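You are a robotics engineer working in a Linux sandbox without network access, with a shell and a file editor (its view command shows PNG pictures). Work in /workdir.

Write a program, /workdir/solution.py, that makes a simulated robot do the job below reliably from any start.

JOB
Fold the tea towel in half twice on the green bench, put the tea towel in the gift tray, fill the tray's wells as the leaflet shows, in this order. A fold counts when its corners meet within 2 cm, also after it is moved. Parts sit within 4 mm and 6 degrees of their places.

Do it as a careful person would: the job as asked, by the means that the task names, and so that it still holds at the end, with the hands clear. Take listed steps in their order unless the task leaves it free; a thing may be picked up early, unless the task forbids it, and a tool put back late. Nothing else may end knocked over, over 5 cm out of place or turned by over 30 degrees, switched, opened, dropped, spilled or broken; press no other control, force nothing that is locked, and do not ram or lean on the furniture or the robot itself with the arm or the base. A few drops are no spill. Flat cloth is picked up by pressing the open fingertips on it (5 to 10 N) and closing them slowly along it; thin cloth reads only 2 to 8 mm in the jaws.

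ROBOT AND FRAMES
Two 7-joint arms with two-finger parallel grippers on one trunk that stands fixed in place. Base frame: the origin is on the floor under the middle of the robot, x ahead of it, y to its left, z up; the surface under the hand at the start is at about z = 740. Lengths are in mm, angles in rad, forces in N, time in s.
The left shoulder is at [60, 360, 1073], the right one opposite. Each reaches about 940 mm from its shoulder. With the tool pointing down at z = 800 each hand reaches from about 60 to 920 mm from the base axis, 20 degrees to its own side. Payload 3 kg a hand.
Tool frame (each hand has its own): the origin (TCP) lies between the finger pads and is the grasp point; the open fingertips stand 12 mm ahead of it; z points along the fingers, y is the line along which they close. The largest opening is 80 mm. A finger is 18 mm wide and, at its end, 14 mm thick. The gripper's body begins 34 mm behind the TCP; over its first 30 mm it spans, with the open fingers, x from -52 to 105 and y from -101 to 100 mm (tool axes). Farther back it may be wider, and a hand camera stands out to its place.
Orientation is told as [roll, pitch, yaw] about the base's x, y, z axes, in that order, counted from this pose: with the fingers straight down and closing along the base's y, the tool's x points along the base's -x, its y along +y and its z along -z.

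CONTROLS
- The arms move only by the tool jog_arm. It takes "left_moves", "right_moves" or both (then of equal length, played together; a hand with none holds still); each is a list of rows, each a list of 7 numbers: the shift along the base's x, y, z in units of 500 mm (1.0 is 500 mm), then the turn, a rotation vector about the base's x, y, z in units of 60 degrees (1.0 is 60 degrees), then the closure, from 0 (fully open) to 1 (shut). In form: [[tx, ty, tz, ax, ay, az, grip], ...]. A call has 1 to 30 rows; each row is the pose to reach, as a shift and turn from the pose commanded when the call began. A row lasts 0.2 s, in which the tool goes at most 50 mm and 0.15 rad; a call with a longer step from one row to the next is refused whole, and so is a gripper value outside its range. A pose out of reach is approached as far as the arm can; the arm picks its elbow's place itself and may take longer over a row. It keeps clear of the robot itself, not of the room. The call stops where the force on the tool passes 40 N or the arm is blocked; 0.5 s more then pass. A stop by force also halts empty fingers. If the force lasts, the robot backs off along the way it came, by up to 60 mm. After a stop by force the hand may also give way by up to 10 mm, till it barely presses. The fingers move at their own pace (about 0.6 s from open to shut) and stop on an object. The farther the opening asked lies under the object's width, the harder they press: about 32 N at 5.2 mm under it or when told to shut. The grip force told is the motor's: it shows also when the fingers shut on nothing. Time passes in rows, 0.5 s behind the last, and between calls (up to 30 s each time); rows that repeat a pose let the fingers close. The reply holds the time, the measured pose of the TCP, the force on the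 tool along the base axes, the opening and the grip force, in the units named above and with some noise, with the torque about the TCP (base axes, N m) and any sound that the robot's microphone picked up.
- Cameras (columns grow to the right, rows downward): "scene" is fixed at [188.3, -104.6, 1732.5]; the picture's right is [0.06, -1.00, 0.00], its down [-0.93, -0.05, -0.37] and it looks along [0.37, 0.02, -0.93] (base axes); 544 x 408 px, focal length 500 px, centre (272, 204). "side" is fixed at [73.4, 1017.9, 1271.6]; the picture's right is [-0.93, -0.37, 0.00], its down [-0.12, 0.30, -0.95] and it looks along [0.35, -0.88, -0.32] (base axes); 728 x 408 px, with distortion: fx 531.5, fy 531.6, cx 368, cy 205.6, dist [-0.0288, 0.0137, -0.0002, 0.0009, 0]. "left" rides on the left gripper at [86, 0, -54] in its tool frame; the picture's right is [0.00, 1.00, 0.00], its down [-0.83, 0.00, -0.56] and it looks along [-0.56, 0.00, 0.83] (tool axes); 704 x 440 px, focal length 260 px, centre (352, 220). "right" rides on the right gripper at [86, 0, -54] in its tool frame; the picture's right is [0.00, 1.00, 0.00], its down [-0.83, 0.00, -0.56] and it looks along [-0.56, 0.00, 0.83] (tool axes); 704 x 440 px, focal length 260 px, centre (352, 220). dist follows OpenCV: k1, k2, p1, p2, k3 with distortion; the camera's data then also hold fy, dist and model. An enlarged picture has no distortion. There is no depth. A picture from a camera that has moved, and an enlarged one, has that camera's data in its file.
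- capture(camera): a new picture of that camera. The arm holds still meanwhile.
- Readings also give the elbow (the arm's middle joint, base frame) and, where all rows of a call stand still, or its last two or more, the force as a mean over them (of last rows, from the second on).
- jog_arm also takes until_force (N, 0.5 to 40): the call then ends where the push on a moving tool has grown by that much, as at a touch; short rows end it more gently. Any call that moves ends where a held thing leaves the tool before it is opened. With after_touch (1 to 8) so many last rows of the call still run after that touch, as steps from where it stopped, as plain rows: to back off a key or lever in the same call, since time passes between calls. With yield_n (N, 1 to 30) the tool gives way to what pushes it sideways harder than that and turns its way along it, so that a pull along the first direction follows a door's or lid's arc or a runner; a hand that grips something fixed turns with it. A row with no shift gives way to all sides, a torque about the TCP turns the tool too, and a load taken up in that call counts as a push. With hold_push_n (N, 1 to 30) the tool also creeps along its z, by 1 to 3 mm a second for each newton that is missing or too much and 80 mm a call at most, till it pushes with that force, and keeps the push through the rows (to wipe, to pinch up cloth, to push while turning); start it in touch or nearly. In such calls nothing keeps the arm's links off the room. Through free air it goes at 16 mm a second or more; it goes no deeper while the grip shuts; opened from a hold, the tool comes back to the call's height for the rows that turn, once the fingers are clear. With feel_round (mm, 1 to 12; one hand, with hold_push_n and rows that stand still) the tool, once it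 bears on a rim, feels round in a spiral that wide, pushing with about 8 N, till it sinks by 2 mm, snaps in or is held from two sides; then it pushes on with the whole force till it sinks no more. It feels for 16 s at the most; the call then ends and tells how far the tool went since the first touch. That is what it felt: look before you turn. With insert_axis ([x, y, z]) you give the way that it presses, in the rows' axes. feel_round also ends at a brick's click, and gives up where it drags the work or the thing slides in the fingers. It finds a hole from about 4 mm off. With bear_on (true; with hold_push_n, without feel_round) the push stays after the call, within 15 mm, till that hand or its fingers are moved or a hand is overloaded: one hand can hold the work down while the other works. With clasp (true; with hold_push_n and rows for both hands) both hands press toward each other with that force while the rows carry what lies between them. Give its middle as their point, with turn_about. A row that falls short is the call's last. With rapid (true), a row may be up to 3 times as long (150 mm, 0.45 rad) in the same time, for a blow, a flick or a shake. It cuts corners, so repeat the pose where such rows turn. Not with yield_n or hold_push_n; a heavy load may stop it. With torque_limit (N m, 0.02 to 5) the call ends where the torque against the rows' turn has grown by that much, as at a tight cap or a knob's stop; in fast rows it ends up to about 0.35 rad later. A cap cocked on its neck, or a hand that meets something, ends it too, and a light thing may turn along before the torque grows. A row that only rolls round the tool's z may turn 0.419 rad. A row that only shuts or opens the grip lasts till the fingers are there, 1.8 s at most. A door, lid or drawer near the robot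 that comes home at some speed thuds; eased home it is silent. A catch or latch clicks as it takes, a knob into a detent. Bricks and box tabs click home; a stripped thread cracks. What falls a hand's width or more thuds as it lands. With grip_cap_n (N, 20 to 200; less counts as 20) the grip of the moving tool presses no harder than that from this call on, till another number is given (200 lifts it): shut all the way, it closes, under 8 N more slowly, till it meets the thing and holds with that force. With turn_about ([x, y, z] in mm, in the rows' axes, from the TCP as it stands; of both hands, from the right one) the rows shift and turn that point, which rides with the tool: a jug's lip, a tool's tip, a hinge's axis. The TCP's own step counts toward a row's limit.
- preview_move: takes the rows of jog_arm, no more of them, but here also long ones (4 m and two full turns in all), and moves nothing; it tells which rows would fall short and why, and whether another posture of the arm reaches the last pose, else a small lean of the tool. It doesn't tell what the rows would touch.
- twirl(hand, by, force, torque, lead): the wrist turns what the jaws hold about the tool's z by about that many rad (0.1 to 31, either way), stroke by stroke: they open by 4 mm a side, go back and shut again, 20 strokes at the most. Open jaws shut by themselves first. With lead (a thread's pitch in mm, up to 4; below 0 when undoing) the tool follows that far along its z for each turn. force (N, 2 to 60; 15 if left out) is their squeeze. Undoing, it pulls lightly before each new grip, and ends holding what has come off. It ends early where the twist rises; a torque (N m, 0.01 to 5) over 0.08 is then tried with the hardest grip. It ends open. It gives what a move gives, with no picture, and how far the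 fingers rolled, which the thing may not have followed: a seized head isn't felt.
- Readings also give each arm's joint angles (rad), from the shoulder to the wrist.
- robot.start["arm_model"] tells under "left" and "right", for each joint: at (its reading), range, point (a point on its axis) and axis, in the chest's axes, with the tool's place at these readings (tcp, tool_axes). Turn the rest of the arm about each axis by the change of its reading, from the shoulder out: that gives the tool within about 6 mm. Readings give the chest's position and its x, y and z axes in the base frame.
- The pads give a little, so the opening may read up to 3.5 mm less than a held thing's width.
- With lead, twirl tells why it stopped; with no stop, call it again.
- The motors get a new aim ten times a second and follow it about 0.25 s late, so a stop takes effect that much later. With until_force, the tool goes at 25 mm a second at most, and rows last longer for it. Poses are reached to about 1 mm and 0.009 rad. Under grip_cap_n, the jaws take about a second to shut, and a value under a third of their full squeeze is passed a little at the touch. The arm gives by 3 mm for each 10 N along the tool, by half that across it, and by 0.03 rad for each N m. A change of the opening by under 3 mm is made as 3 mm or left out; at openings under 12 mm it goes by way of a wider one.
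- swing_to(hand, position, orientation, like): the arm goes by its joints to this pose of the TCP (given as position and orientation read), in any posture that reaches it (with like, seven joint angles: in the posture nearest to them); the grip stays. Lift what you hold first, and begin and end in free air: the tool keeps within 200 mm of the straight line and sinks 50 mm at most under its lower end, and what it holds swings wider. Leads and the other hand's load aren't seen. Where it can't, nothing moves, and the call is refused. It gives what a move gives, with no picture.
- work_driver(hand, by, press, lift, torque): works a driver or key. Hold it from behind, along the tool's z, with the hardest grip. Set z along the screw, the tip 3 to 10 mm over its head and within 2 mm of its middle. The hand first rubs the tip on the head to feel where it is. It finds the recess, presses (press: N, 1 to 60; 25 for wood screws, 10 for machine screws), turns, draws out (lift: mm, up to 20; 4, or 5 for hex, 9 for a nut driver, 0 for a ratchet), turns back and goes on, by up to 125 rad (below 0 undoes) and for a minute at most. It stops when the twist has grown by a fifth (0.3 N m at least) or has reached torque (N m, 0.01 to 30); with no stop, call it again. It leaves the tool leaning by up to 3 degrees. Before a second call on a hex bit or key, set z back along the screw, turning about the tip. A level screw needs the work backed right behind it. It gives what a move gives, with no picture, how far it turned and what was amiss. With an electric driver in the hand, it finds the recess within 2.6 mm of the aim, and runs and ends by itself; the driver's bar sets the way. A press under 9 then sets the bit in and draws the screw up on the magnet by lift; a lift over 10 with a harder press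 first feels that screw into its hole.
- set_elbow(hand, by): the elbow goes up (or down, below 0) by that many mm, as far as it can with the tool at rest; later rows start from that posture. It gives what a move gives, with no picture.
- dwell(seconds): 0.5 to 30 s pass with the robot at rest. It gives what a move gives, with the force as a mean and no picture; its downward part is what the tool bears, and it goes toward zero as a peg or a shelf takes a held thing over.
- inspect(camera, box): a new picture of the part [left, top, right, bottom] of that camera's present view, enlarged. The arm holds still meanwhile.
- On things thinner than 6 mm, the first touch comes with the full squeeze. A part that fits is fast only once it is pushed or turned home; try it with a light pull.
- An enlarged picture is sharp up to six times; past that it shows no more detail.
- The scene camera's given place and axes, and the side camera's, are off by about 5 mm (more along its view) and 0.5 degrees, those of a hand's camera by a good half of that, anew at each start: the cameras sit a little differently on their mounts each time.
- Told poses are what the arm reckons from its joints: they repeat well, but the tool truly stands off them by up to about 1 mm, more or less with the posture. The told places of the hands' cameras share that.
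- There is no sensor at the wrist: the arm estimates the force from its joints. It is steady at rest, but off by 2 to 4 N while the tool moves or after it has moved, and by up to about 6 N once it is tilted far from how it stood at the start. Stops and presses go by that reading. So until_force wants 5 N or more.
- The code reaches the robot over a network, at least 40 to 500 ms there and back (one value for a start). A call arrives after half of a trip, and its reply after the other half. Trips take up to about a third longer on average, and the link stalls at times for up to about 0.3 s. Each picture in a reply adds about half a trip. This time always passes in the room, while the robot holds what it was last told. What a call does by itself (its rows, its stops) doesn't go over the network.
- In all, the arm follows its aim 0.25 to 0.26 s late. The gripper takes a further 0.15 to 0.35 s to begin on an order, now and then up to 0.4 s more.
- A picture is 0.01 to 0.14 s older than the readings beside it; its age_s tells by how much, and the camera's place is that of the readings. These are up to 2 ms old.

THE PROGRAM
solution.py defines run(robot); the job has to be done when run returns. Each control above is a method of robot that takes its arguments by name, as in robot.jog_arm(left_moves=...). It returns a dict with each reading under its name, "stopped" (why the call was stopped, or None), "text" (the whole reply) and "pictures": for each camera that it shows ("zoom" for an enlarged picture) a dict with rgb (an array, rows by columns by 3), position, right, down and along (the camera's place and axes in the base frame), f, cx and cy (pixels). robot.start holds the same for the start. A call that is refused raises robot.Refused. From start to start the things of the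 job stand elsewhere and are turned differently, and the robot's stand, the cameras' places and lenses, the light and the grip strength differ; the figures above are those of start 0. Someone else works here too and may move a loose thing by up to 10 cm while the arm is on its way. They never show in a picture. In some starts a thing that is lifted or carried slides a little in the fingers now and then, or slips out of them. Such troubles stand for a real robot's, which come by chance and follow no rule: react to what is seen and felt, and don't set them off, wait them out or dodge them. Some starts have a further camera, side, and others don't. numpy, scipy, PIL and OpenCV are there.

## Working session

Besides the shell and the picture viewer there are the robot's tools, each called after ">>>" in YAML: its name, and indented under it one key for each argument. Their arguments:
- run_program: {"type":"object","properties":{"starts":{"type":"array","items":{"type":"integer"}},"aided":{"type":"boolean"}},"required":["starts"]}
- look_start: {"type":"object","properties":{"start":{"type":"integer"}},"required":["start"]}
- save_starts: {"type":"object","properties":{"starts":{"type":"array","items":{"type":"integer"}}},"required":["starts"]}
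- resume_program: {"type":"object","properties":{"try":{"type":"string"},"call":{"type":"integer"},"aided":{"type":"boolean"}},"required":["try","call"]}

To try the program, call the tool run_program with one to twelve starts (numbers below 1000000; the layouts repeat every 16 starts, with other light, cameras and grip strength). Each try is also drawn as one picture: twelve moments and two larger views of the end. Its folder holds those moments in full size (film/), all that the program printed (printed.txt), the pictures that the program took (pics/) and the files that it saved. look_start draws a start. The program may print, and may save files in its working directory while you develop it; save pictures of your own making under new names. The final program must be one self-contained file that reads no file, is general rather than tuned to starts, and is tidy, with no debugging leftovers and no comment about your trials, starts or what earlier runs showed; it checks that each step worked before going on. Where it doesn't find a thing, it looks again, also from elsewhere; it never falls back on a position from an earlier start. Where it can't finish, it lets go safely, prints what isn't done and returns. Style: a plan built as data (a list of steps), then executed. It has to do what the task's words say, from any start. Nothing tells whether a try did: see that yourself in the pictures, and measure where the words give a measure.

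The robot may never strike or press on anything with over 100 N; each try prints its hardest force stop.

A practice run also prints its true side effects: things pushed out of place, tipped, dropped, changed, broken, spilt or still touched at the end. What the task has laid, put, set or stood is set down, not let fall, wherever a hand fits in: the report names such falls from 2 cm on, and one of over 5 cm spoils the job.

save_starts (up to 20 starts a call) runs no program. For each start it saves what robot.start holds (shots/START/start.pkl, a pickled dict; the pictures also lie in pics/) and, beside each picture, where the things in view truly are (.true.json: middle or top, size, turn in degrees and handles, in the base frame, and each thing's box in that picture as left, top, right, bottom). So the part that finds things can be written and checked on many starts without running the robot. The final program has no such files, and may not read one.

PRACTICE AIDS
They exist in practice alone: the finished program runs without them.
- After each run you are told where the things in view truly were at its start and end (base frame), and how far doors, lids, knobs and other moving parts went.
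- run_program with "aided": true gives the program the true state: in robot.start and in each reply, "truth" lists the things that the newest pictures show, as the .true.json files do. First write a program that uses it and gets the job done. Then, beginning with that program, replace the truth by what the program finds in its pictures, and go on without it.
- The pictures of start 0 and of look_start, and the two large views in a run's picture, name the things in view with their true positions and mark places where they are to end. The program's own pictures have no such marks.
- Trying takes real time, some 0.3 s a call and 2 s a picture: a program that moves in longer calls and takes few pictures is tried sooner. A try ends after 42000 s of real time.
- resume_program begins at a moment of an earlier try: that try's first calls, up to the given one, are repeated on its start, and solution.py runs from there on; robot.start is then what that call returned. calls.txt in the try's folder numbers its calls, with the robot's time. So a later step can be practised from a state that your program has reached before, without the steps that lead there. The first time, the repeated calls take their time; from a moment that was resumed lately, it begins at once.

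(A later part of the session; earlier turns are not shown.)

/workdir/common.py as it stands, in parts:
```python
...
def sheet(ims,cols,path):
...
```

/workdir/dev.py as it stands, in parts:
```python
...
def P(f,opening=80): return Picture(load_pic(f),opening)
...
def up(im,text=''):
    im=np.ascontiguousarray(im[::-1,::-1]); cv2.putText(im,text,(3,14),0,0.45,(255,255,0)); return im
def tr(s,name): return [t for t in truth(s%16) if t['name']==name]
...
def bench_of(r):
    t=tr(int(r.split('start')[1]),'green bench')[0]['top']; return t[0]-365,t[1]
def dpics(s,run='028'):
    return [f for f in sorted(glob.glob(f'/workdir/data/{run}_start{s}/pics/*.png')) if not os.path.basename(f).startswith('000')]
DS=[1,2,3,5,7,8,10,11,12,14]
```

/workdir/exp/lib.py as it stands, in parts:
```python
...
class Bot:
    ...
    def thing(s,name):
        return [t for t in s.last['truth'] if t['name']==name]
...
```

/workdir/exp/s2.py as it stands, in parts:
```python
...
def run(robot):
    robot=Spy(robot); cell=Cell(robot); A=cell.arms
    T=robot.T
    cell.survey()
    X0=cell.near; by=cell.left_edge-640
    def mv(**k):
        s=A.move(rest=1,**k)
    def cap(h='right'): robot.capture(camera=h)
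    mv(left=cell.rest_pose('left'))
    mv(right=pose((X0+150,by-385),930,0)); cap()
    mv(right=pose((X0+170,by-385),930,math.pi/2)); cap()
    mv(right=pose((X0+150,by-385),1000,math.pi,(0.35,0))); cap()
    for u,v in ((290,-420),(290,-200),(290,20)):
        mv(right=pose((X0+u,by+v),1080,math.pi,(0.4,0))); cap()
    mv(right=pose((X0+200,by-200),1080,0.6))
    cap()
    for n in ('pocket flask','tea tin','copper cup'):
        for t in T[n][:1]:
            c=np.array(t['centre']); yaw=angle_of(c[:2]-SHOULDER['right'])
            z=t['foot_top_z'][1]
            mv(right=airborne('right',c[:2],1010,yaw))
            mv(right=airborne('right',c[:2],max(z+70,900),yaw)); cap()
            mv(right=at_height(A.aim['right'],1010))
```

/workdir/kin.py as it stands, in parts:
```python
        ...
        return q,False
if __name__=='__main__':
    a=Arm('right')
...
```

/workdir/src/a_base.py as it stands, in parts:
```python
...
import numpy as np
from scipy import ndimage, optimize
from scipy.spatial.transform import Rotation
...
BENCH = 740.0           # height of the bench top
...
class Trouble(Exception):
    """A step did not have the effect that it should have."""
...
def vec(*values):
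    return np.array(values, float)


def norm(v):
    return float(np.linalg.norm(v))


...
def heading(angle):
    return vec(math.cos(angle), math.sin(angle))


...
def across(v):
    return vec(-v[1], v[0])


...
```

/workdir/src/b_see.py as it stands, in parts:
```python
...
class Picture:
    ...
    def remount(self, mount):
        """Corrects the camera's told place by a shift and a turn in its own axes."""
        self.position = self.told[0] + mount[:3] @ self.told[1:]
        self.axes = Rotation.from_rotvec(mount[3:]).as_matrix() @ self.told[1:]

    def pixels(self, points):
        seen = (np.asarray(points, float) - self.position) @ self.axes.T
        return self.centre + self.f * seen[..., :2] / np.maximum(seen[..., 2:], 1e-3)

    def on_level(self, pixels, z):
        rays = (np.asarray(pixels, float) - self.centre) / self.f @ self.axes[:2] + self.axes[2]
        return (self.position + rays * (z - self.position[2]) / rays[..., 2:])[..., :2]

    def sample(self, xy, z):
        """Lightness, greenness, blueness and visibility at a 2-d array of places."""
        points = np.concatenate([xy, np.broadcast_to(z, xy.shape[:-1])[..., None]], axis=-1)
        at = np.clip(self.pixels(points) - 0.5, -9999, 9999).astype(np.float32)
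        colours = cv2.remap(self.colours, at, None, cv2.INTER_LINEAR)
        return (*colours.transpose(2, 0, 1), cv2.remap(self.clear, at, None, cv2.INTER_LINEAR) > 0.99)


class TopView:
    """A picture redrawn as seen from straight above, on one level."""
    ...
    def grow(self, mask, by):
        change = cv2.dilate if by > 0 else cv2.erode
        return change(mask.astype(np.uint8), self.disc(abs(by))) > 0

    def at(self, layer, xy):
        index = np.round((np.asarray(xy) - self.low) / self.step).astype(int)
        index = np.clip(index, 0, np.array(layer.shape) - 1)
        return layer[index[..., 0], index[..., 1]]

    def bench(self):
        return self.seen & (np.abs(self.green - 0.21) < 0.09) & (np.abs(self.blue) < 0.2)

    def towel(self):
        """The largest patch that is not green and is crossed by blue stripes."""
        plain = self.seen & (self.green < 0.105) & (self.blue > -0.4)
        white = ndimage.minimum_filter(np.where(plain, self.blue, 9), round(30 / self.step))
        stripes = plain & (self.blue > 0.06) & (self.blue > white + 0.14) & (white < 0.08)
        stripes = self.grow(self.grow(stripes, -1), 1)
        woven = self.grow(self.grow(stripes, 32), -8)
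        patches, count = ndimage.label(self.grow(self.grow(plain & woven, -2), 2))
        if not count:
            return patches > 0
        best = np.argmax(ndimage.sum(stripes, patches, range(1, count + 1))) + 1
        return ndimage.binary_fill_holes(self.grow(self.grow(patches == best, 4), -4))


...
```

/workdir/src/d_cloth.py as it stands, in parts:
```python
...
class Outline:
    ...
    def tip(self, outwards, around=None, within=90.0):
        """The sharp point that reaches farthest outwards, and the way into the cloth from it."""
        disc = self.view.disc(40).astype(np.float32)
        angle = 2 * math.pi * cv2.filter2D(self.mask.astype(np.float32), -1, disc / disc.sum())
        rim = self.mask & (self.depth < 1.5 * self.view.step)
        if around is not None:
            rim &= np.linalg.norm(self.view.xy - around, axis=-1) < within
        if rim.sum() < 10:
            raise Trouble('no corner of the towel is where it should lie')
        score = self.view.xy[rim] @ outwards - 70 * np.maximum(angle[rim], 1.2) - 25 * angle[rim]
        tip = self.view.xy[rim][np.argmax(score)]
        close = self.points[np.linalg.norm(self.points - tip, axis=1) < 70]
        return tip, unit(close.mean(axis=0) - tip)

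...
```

View /workdir/v/a.png

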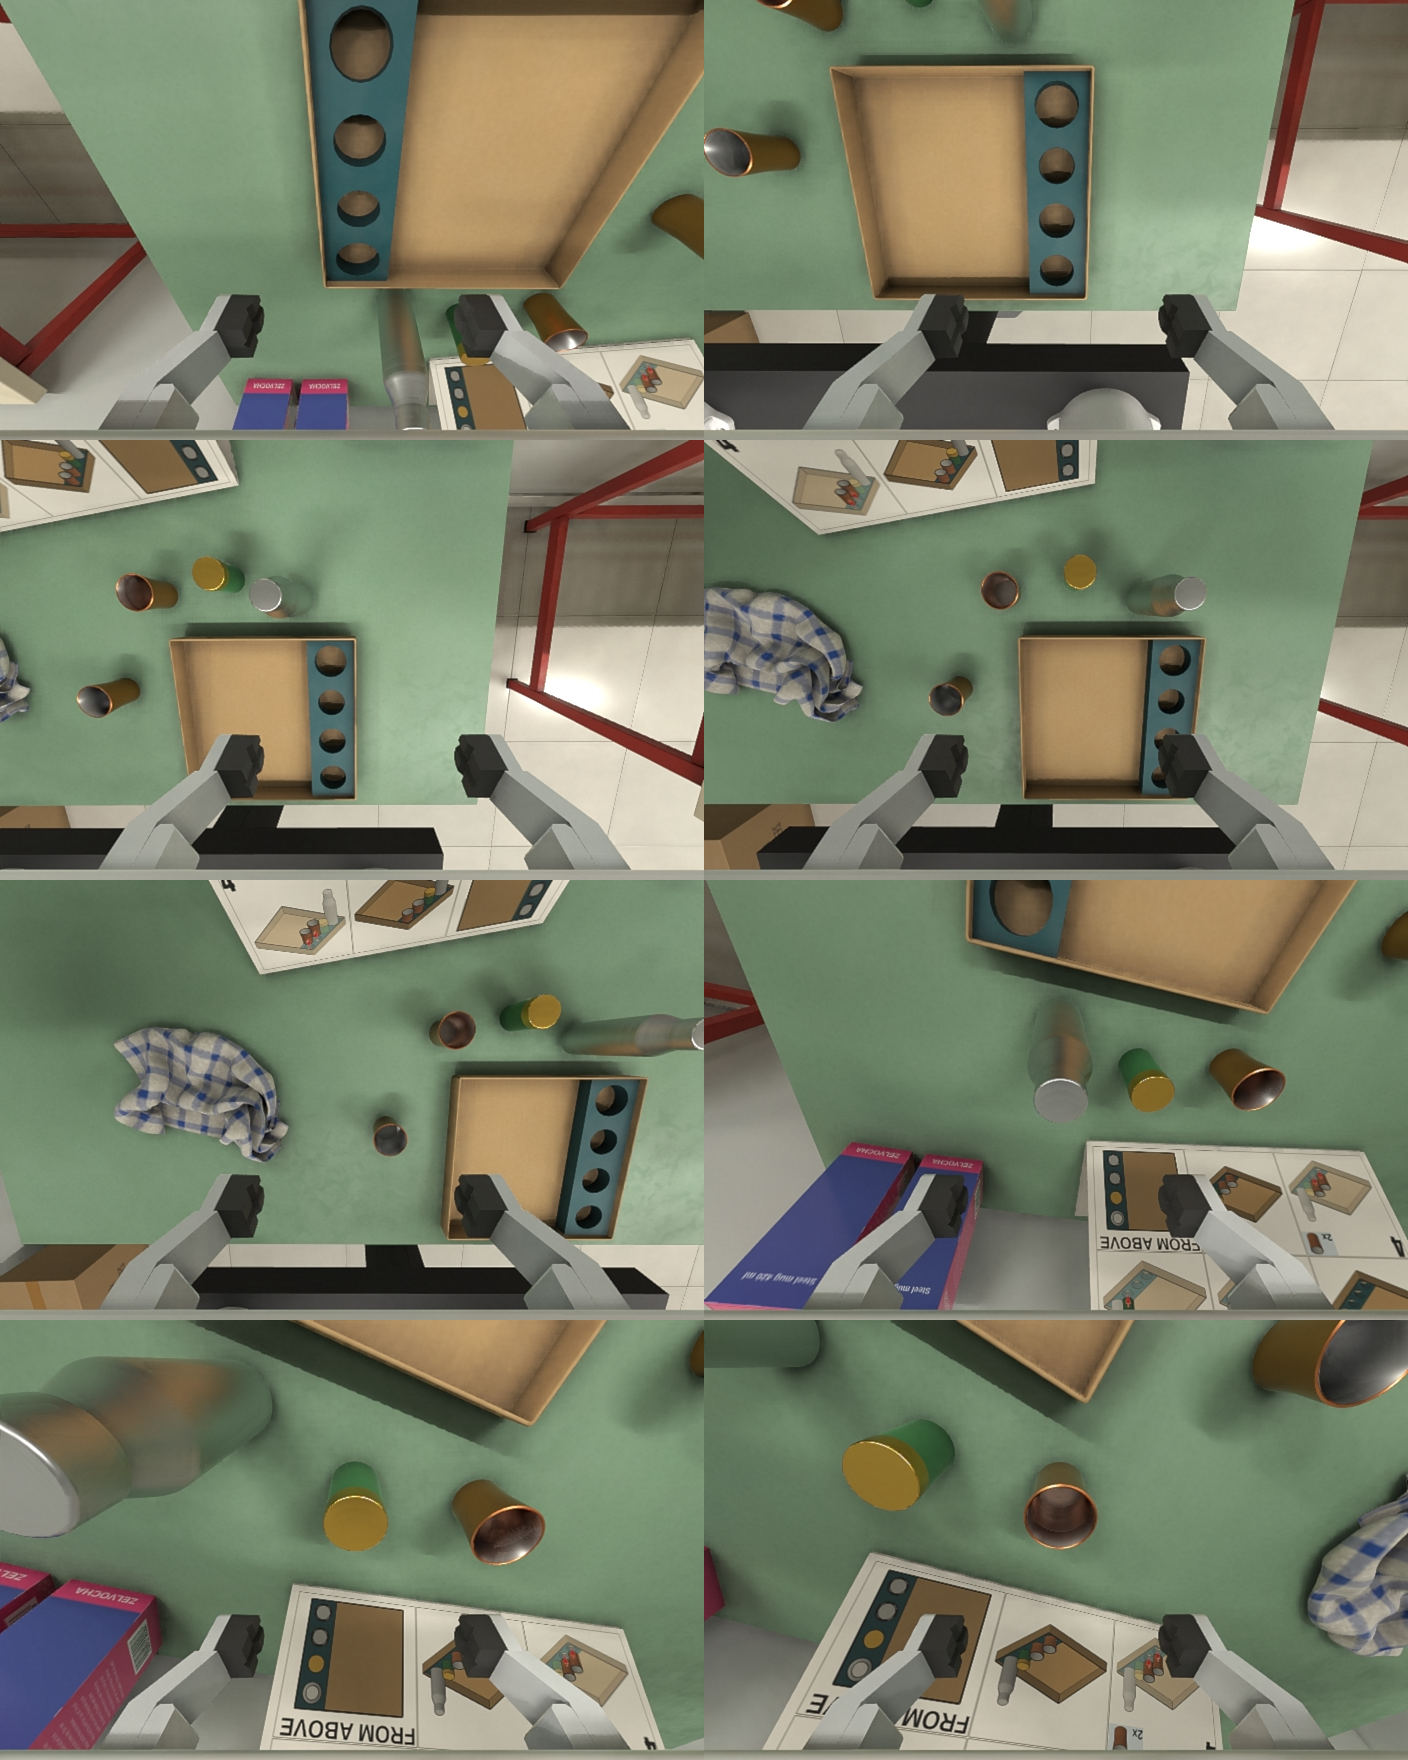

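```bash
cd /workdir && cat > circ.py <<'E'
from dev import *
from scipy import signal
def edge_pts(p,c,z,r,w=3.5):
    a=np.linspace(0,2*np.pi,72,endpoint=False); d=np.c_[np.cos(a),np.sin(a)]; s=np.arange(-w,w+.01,.25)
    xy=c+(r+s)[None,:,None]*d[:,None,:]
    L,G,B,seen=p.sample(xy,z); g=np.sqrt(sum(np.gradient(x,axis=1)**2 for x in (L,2*G,B)))
    k=g.argmax(1); ok=seen.all(1)&(k>0)&(k<len(s)-1)
    q=xy[np.arange(72),k][ok]; return p.pixels(np.c_[q,np.full(len(q),z)])
def score(view,radius):
    e=sum((ndimage.sobel(l,0)+1j*ndimage.sobel(l,1))**2 for l in (view.light,2*view.green,view.blue))/(8*view.step)**2
    e=e/(abs(e)+0.02**2)*view.seen
    n=round(radius/view.step)+4; o=(np.indices((2*n+1,2*n+1))-n)*view.step; o=o[0]+1j*o[1]+1e-6
    ring=np.exp(-((abs(o)-radius)/view.step)**2)
    return signal.fftconvolve(e,ring/ring.sum()*np.conj(o/abs(o))**2,'same').real
def best(p,c,z,rs,w=14):
    v=TopView(p,c-60,c+60,z,1.0); o=[]
    for r in rs:
        s=score(v,r)*(np.linalg.norm(v.xy-c,axis=-1)<w); o.append((s.max(),r,v.xy[np.unravel_index(s.argmax(),s.shape)]))
    return max(o,key=lambda t:t[0])
if __name__=='__main__':
  for s in (7,1,10,12):
    fs=dpics(s); ps=[P(f) for f in fs[1:]]; X0,by=bench_of(f'start{s}')
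    things=[(t['name'],np.array(t['centre'][:2]),t['foot_top_z'][1],np.arange(12,28,1.)) for n in('pocket flask','tea tin','copper cup') for t in tr(s,n)]
    things+=[(f'well{i}',vec(X0+170+(1.5-i)*66,by-382),768,np.arange(19,30,1.)) for i in range(4)]
    obs=[];x0=[]
    for j,(n,c,z,rs) in enumerate(things):
        rr=[]
        for p in ps:
            sc,r,cc=best(p,c,z,rs)
            if sc>0.6: obs.append((j,p,edge_pts(p,cc,z,r,2.5))); rr.append(r)
        x0+=[*c,z,np.median(rr)]
    def res(x):
        o=[]
        for j,p,px in obs:
            p.remount(x[:6]); c=x[6+4*j:10+4*j]; o.append(np.linalg.norm(p.on_level(px,c[2])-c[:2],axis=1)-c[3])
        return np.concatenate(o)
    f=optimize.least_squares(res,np.r_[np.zeros(6),x0],x_scale='jac',loss='soft_l1',f_scale=.4); x=f.x
    print(s,'mount',x[:3].round(1),x[3:6].round(4),'rms',np.median(abs(f.fun)).round(2))
    for j,(n,c,z,rs) in enumerate(things):
        q=x[6+4*j:10+4*j]; print('  ',n,sum(o[0]==j for o in obs),(q[:2]-(c if j<4 else vec(X0,by))).round(1),q[2].round(1),(2*q[3]).round(1))
E
python circ.py
```

```text
7 mount [-1.9 -0.8 -3.1] [ 0.0015  0.0026 -0.001 ] rms 0.46
   pocket flask 6 [ 0.1 -0.1] 898.9 32.8
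   tea tin 9 [-0.2 -0.6] 808.4 42.8
   copper cup 8 [0.8 0.1] 801.3 48.3
   copper cup 7 [1. 0.] 801.4 48.6
   well0 9 [ 272.6 -381.8] 764.9 49.1
   well1 8 [ 204.6 -381.9] 765.1 41.9
   well2 6 [ 136.6 -381.8] 765.0 44.1
   well3 6 [  68.4 -381.7] 765.1 43.6
1 mount [ 0.  -3.   1.1] [0.0023 0.0015 0.0026] rms 0.49
   pocket flask 3 [ 0.3 -0.3] 896.5 32.5
   tea tin 8 [-0.3  0.2] 806.4 42.5
   copper cup 9 [-0.4  0. ] 798.2 49.6
   copper cup 8 [-0.   0.6] 798.0 49.4
   well0 8 [ 272.  -381.9] 763.4 49.3
   well1 8 [ 203.9 -381.8] 764.0 42.0
   well2 6 [ 136.  -381.9] 764.3 44.1
   well3 6 [  68.  -382.1] 764.4 43.7
10 mount [ 0.6 -0.6 -0.1] [-0.0008 -0.003   0.0009] rms 0.49
   pocket flask 4 [0.8 0.8] 899.5 32.3
   tea tin 9 [0.7 0.2] 808.6 42.8
   copper cup 8 [1.4 0.8] 801.0 48.9
   copper cup 7 [1.4 1.3] 799.6 49.8
   well0 8 [ 273.7 -381. ] 764.8 49.6
   well1 8 [ 205.4 -381. ] 764.9 42.4
   well2 6 [ 137.4 -381.1] 764.8 44.4
   well3 6 [  69.  -381.2] 764.5 44.1
12 mount [-0.7 -0.7 -1. ] [-0.0048  0.0004 -0.0011] rms 0.52
   pocket flask 6 [1.2 0.9] 898.5 32.8
   tea tin 8 [1.3 0.8] 808.7 42.9
   copper cup 8 [1.9 1.2] 801.0 48.9
   copper cup 8 [2.2 1.2] 801.3 49.0
   well0 8 [ 274.3 -381.4] 764.6 49.6
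   well1 8 [ 206.  -381.5] 764.5 42.2
   well2 6 [ 137.9 -381.4] 764.3 44.4
   well3 6 [  69.4 -381.5] 764.1 44.0
```

```bash
cd /workdir && sed -i 's/^from scipy import ndimage, optimize/from scipy import ndimage, optimize, signal/' src/a_base.py && python - <<'E'
p='/workdir/src/b_see.py'; s=open(p).read()
s=s.replace('''    def towel(self):''','''    def circles(self, radius):
        """How much of a circle's edge shows around each place: 1 for all the way round."""
        edges = sum((ndimage.sobel(layer, 0) + 1j * ndimage.sobel(layer, 1)) ** 2
                    for layer in (self.light, 2 * self.green, self.blue)) / (8 * self.step) ** 2
        edges *= self.seen / (np.abs(edges) + 0.02 ** 2)
        steps = np.arange(-round(radius / self.step) - 3, round(radius / self.step) + 4) * self.step
        offsets = steps[:, None] + 1j * steps
        ring = np.exp(-((np.abs(offsets) - radius) / self.step) ** 2)
        return signal.fftconvolve(edges, ring / ring.sum() * np.exp(-2j * np.angle(offsets)), 'same').real

    def share(self, mask, radius):
        """The part of a disc around each place that the mask covers."""
        disc = self.disc(radius).astype(np.float32)
        return cv2.filter2D(mask.astype(np.float32), -1, disc / disc.sum())

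    def towel(self):''')
open(p,'w').write(s)
p='/workdir/src/d_cloth.py'; s=open(p).read()
s=s.replace('''        disc = self.view.disc(40).astype(np.float32)
        angle = 2 * math.pi * cv2.filter2D(self.mask.astype(np.float32), -1, disc / disc.sum())
''','''        angle = 2 * math.pi * self.view.share(self.mask, 40)
''')
open(p,'w').write(s)
E
python - <<'E'
from dev import *
import pickle
K={'pocket flask':(16.4,160),'tea tin':(21.4,70),'copper cup':(24.6,60)}
rows={k:[] for k in K}; teal=[]; tan=[]
for s in DS:
    fs=dpics(s); X0,by=bench_of(f'start{s}'); ps=[P(f) for f in fs[5:8]]
    v=TopView(ps[0],(X0,by-640),(X0+620,by+300),765); 
    f=lambda xy:[round(float(v.at(l,xy)),2) for l in (v.light,v.green,v.blue)]
    teal.append(f(vec(X0+238,by-382))); tan.append(f(vec(X0+238,by-282)))
    for n,(r,h) in K.items():
        vs=[TopView(p,(X0,by-640),(X0+620,by+300),741+h) for p in ps]
        S=np.sort([v.circles(r) for v in vs],axis=0); sc=S[-2:].mean(0); v=vs[0]
        T=[np.array(t['centre'][:2]) for t in tr(s,n)]
        near=np.any([np.linalg.norm(v.xy-t,axis=-1)<10 for t in T],axis=0)
        for t in T:
            m=np.linalg.norm(v.xy-t,axis=-1)<10; i=np.unravel_index((sc*m).argmax(),sc.shape)
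            b=max(vs,key=lambda v:v.circles(r)[i]); d=np.linalg.norm(v.xy-v.xy[i],axis=-1)
            rows[n].append(f"{S[:,i[0],i[1]].round(2)} in{[round(float(np.median(l[d<r-5])),2) for l in (b.light,b.green,b.blue)]}")
        i=np.unravel_index((sc*~near).argmax(),sc.shape); rows[n][-1]+=f"  false {sc[i]:.2f} {(v.xy[i]-[X0,by])}"
for n in K:
    print(n); print('\n'.join(rows[n]))
print(teal); print(tan)
E
```

```text
pocket flask
[-0.    0.49  0.69] in[0.24, 0.01, -0.02]  false 0.57 [ 378. -238.]
[0.   0.63 0.73] in[0.16, 0.04, -0.02]  false 0.53 [ 356. -224.]
[0.75 0.82 0.84] in[-0.0, 0.04, -0.03]  false 0.49 [ 454. -220.]
[0.73 0.84 0.84] in[0.06, 0.05, -0.01]  false 0.57 [304.  44.]
[0.06 0.67 0.75] in[0.06, 0.04, -0.04]  false 0.48 [ 300. -244.]
[0.   0.83 0.84] in[0.05, 0.04, -0.04]  false 0.49 [302. -98.]
[0.   0.54 0.85] in[0.7, 0.01, -0.03]  false 0.62 [ 402. -156.]
[0.42 0.77 0.79] in[0.29, 0.03, -0.03]  false 0.58 [ 360. -164.]
[0.41 0.69 0.78] in[0.02, 0.03, -0.02]  false 0.78 [408. -94.]
[-0.    0.52  0.64] in[-0.06, 0.05, -0.02]  false 0.48 [398. -98.]
tea tin
[0.73 0.91 0.96] in[-0.38, 0.36, -1.11]  false 0.79 [358. -84.]
[0.75 0.91 0.97] in[-0.39, 0.35, -1.09]  false 0.79 [346.  20.]
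[0.   0.89 0.98] in[-0.42, 0.35, -1.09]  false 0.82 [268.  -6.]
[0.13 0.91 0.97] in[-0.33, 0.35, -1.08]  false 0.78 [370. -88.]
[0.58 0.87 0.95] in[-0.36, 0.35, -1.09]  false 0.78 [ 374. -130.]
[0.82 0.93 0.98] in[-0.32, 0.33, -1.07]  false 0.80 [ 378. -226.]
[0.9  0.91 0.92] in[0.36, 0.3, -0.92]  false 0.75 [ 426. -120.]
[0.87 0.92 0.97] in[-0.53, 0.35, -1.11]  false 0.82 [ 460. -338.]
[0.64 0.92 0.93] in[-0.3, 0.35, -1.09]  false 0.76 [ 426. -146.]
[0.33 0.78 0.93] in[-0.36, 0.35, -1.09]  false 0.71 [414. -72.]
copper cup
[0.89 0.92 0.95] in[-0.91, -0.02, -0.44]
[0.89 0.92 0.93] in[-0.59, 0.03, -0.03]  false 0.85 [ 390. -164.]
[0.8  0.92 0.93] in[-0.93, -0.04, -0.45]
[0.68 0.93 0.96] in[-0.51, 0.04, -0.05]  false 0.87 [ 360. -234.]
[0.91 0.91 0.93] in[-1.02, -0.05, -0.51]
[0.89 0.91 0.95] in[-0.64, 0.03, -0.02]  false 0.83 [ 400. -458.]
[0.71 0.89 0.94] in[-0.67, 0.01, -0.16]
[0.93 0.93 0.94] in[-0.59, 0.04, -0.03]  false 0.81 [430.  42.]
[0.72 0.91 0.96] in[-0.85, -0.03, -0.41]
[0.78 0.89 0.9 ] in[-0.83, 0.03, -0.01]  false 0.84 [ 398. -230.]
[0.78 0.91 0.93] in[-0.85, -0.0, -0.3]
[0.88 0.92 0.93] in[-0.63, 0.02, -0.01]  false 0.81 [426.  -6.]
[0.91 0.93 0.95] in[-0.93, -0.04, -0.42]
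[0.87 0.94 0.95] in[-0.56, 0.04, -0.02]  false 0.80 [216. -42.]
[0.46 0.84 0.94] in[-0.52, 0.02, -0.13]
[0.86 0.9  0.93] in[-0.94, 0.03, -0.01]  false 0.79 [326.  36.]
[0.88 0.91 0.92] in[-0.84, -0.02, -0.39]
[0.82 0.92 0.95] in[-0.77, 0.03, -0.02]  false 0.84 [ 450. -264.]
[0.52 0.87 0.91] in[-0.84, -0.02, -0.42]
[0.61 0.91 0.91] in[-0.62, 0.03, -0.02]  false 0.80 [ 378. -154.]
[[-0.27, 0.15, 0.33], [-0.27, 0.16, 0.34], [-0.28, 0.14, 0.33], [-0.29, 0.17, 0.32], [-0.25, 0.15, 0.34], [-0.31, 0.15, 0.33], [-0.27, 0.15, 0.32], [-0.33, 0.17, 0.38], [-0.28, 0.15, 0.33], [-0.25, 0.16, 0.32]]
[[0.18, 0.09, -0.51], [0.16, 0.09, -0.51], [0.14, 0.09, -0.51], [0.13, 0.09, -0.49], [0.15, 0.09, -0.5], [0.15, 0.08, -0.5], [0.14, 0.09, -0.5], [0.13, 0.08, -0.52], [0.15, 0.09, -0.5], [0.17, 0.09, -0.48]]
```

```bash
cd /workdir && cat > src/c_parts.py <<'E'


# ---------------------------------------------------------------- the parts and the tray

# A part is known by its round top: that circle's radius, its height and its colour.
Kind = namedtuple('Kind', 'name radius height girth colour')
Part = namedtuple('Part', 'kind xy foot')

FLASK = Kind('pocket flask', 16.4, 159.0, 24.5,
             lambda v: (np.abs(v.green - 0.02) < 0.09) & (np.abs(v.blue) < 0.15) & (v.light > -0.3))
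TIN = Kind('tea tin', 21.4, 68.7, 21.5, lambda v: (v.blue < -0.7) & (v.green > 0.17))
CUP = Kind('copper cup', 24.6, 61.0, 25.5, lambda v: (v.green < 0.13) & (v.blue < 0.15))

# The leaflet: with the wells on the right they hold, from the far end, these parts.
LEAFLET = (FLASK, TIN, CUP, CUP)
WELL_RADII = (24.7, 21.1, 22.0, 22.0)
WELL_PITCH = 68.0
TRAY_FLOOR, WELL_RIM, TRAY_RIM = BENCH + 4, BENCH + 25, BENCH + 35


def find_circle(picture, near, z, radius, colour=None, within=12.0):
    """The middle of a level circle that lies close to a place, or None."""
    view = TopView(picture, near - radius - within - 8, near + radius + within + 8, z, 0.7)
    score = view.circles(radius) * (np.linalg.norm(view.xy - near, axis=-1) < within)
    peak = np.maximum(score - 0.8 * score.max(), 0)
    if score.max() < 0.42:
        return None
    middle = view.low + view.step * vec(*ndimage.center_of_mass(peak))
    if colour and colour(view)[np.linalg.norm(view.xy - middle, axis=-1) < radius - 4].mean() < 0.6:
        return None
    return middle


def find_parts(pictures, low, high, tray):
    """The upright parts whose tops show at the same place in two pictures."""
    parts = []
    for kind in dict.fromkeys(LEAFLET):
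        views = [TopView(picture, low, high, BENCH + 2 + kind.height) for picture in pictures]
        scores = [v.circles(kind.radius) * v.share(v.seen & kind.colour(v), kind.radius - 4) for v in views]
        agreed = np.sort([ndimage.maximum_filter(score, 3) for score in scores], axis=0)[-2]
        total = np.sum(scores, axis=0)
        for _ in range(LEAFLET.count(kind)):
            if agreed.max() > 0.36:
                best = np.unravel_index(np.argmax(total * (agreed > 0.9 * agreed.max())), total.shape)
                xy = views[0].xy[best]
                parts.append(Part(kind, xy, TRAY_FLOOR if tray.covers(xy) else BENCH))
                agreed[np.linalg.norm(views[0].xy - xy, axis=-1) < 45] = 0
    return parts


class Tray:
    """The gift tray, found by its teal strip of wells."""

    def __init__(self, pictures, low, high):
        views = [TopView(picture, low, high, WELL_RIM) for picture in pictures]
        view = views[0]
        teal = sum(v.seen & (np.abs(v.blue - 0.35) < 0.15) & (np.abs(v.green - 0.17) < 0.08) for v in views)
        patches, count = ndimage.label(view.grow(teal >= 2, 6))
        strip = (teal >= 2) & (patches == 1 + np.argmax(np.bincount(patches.ravel(), minlength=2)[1:]))
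        if not count or strip.sum() < 500:
            raise Trouble('the gift tray is not in view')
        middle, sides, degrees = cv2.minAreaRect(view.xy[strip].astype(np.float32))
        if not (255 < max(sides) < 290 and 55 < min(sides) < 95):
            raise Trouble('the gift tray is not wholly in view')
        self.strip = vec(*middle)
        self.along = heading(math.radians(degrees) + (0 if sides[0] > sides[1] else math.pi / 2))
        green = np.any([v.bench() for v in views], axis=0)
        beside = self.strip + np.linspace(-90, 90, 10)[:, None] * self.along
        if view.at(green, beside + 110 * across(self.along)).sum() > view.at(green, beside - 110 * across(self.along)).sum():
            self.along = -self.along
        self.wells = [self.strip + (1.5 - i) * WELL_PITCH * self.along for i in range(len(LEAFLET))]
        self.compartment = self.strip + 139 * across(self.along)

    def covers(self, xy, margin=0.0):
        offsets = xy - self.strip
        return ((np.abs(offsets @ self.along) < 140 + margin)
                & (np.abs(offsets @ across(self.along) - 102) < 143 + margin))

    def holds(self, part, well, within=6.0):
        return part.kind is LEAFLET[well] and norm(part.xy - self.wells[well]) < within


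class Relief:
    """How high the things on the bench stand, for keeping the hand off them."""

    def __init__(self, pictures, low, high, tray, parts):
        views = [TopView(picture, low, high, BENCH, 4.0) for picture in pictures]
        self.view = view = views[0]
        self.tray, self.parts = tray, parts
        known = tray.covers(view.xy, 12) | np.any([v.bench() for v in views], axis=0)
        for part in parts:
            known |= np.linalg.norm(view.xy - part.xy, axis=-1) < 60
        towel = view.grow(np.any([v.towel() for v in views], axis=0), 8) & ~known
        other = view.grow(view.grow(~known & ~towel, -8), 8)
        sloping = np.minimum(260, 10 + 2.2 * view.step * ndimage.distance_transform_edt(other))
        self.fixed = BENCH + np.maximum(other * sloping, 60 * towel)
        self.fixed[tray.covers(view.xy, 3)] = TRAY_RIM

    def without(self, taken):
        """The heights with one part taken away; they fall off steeply beside each thing."""
        heights = self.fixed
        for part in self.parts:
            if part is not taken:
                gap = np.linalg.norm(self.view.xy - part.xy, axis=-1) - part.kind.girth - 3
                heights = np.maximum(heights, part.foot + part.kind.height - 8 * np.maximum(gap, 0))
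        return heights
E
cat > tp.py <<'E'
from dev import *
import time
ims=[]
for s in DS:
    fs=dpics(s); X0,by=bench_of(f'start{s}'); ps=[P(f) for f in fs[4:8]]
    low,high=vec(X0+8,by-630),vec(X0+620,by+250); t0=time.time()
    tray=Tray(ps,low,high); parts=find_parts(ps,low,high,tray); R=Relief(ps,low,high,tray,parts)
    o=[]
    for p in parts:
        e=min((p.xy-t['centre'][:2] for t in tr(s,p.kind.name)),key=norm); o.append(f"{p.kind.name[-3:]}{e.round()}")
    for k,f in zip((FLASK,TIN,CUP),fs[9:12]):
        pic=P(f); c=min((vec(*t['centre'][:2]) for t in tr(s,k.name)),key=lambda c:norm(c-pic.position[:2]))
        m=find_circle(pic,c+3,BENCH+k.height,k.radius,k.colour); o.append('None' if m is None else str((m-c).round(1)))
    pic=P(fs[2]); w=[find_circle(pic,tray.wells[i],WELL_RIM,WELL_RADII[i]) for i in range(4)]
    print(s,(tray.strip-[X0+170,by-382]).round(),tray.along.round(2),*o,[None if x is None else (x-[X0+272-68*i,by-382]).round(1).tolist() for i,x in enumerate(w)],round(time.time()-t0,1))
    ims.append(up(np.dstack([np.clip(R.without(None)-740,0,255).astype(np.uint8)]*3),str(s)))
sheet(ims,5,'v/a.png')
E
python tp.py
```

```text
1 [-3.  2.] [ 1.   -0.01] ask[-1. -3.] tin[-2. -2.] cup[-4.  1.] cup[-3. -1.] [1.2 0.9] [1.3 1.3] [0.1 0.6] [[1.8, 0.8], [1.8, 0.7], [1.7, 0.8], [1.4, 0.6]] 0.5
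2 [1. 1.] [ 1.   -0.01] ask[-3.  0.] tin[ 1. -2.] cup[ 0. -2.] cup[ 1. -5.] [ 1.9 -0.2] [ 2.  -0.3] [ 1.6 -0. ] [[2.8, 0.8], [2.5, 0.6], [2.4, 0.4], [2.5, 0.2]] 0.5
3 [1. 1.] [ 1. -0.] ask[1. 0.] tin[1. 0.] cup[ 2. -1.] cup[ 2. -1.] [-1.8 -0.4] [-1.5  0.5] [-3.2 -0.4] [[-0.8, 0.6], [-1.1, 0.2], [-1.2, 0.3], [-1.6, 0.1]] 0.5
5 [2. 2.] [1. 0.] ask[2. 0.] tin[ 2. -1.] cup[ 2. -1.] cup[ 4. -2.] [-0.9 -2.7] [-0.9 -2.9] [-0.7 -3. ] [[-0.8, -1.3], [-1.0, -1.4], [-1.3, -1.3], [-2.0, -1.4]] 0.5
7 [0. 1.] [ 1. -0.] ask[-1. -2.] tin[-2. -3.] cup[ 1. -8.] cup[ 0. -3.] [0.3 2. ] [-0.9  1.7] [-0.1  2.1] [[-0.0, 2.6], [0.8, 2.5], [1.6, 2.4], [2.4, 2.3]] 0.5
8 [-2.  3.] [ 1. -0.] ask[0. 2.] tin[1. 2.] cup[1. 2.] cup[2. 3.] [ 0.4 -2.8] [ 2.5 -2.2] [ 1.7 -3.1] [[3.3, -2.5], [1.8, -2.6], [0.7, -2.7], [0.2, -2.6]] 0.5
10 [0. 5.] [ 1. -0.] ask[-1.  2.] tin[0. 1.] cup[0. 2.] cup[-1.  4.] [2.  0.7] [ 1.8 -0.4] [ 2.  -0.7] [[2.8, -0.7], [2.5, -0.8], [2.2, -0.6], [2.0, -0.5]] 0.5
11 [-4.  3.] [ 1. -0.] ask[-2. -1.] tin[-1.  1.] cup[-2. -1.] cup[-1.  4.] [ 3.2 -2.6] [ 2.5 -2.3] [ 1.3 -2.2] [[4.0, -2.2], [2.6, -2.1], [1.0, -2.4], [-0.7, -2.2]] 0.5
12 [-1.  2.] [ 1. -0.] ask[-1.  0.] tin[-2.  1.] cup[-2. -1.] cup[-2.  0.] [2. 2.] [2.8 1.6] [1.7 2.9] [[5.2, 1.4], [4.4, 1.1], [3.8, 1.0], [3.4, 0.8]] 0.5
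14 [3. 6.] [ 1. -0.] ask[0. 3.] tin[ 2. -2.] cup[ 2. -1.] cup[ 3. -1.] [ 0.3 -0.5] [ 0.  -0.5] [0.2 0.1] [[-0.9, -0.6], [0.5, -0.3], [2.0, -0.1], [3.4, 0.2]] 0.5
```

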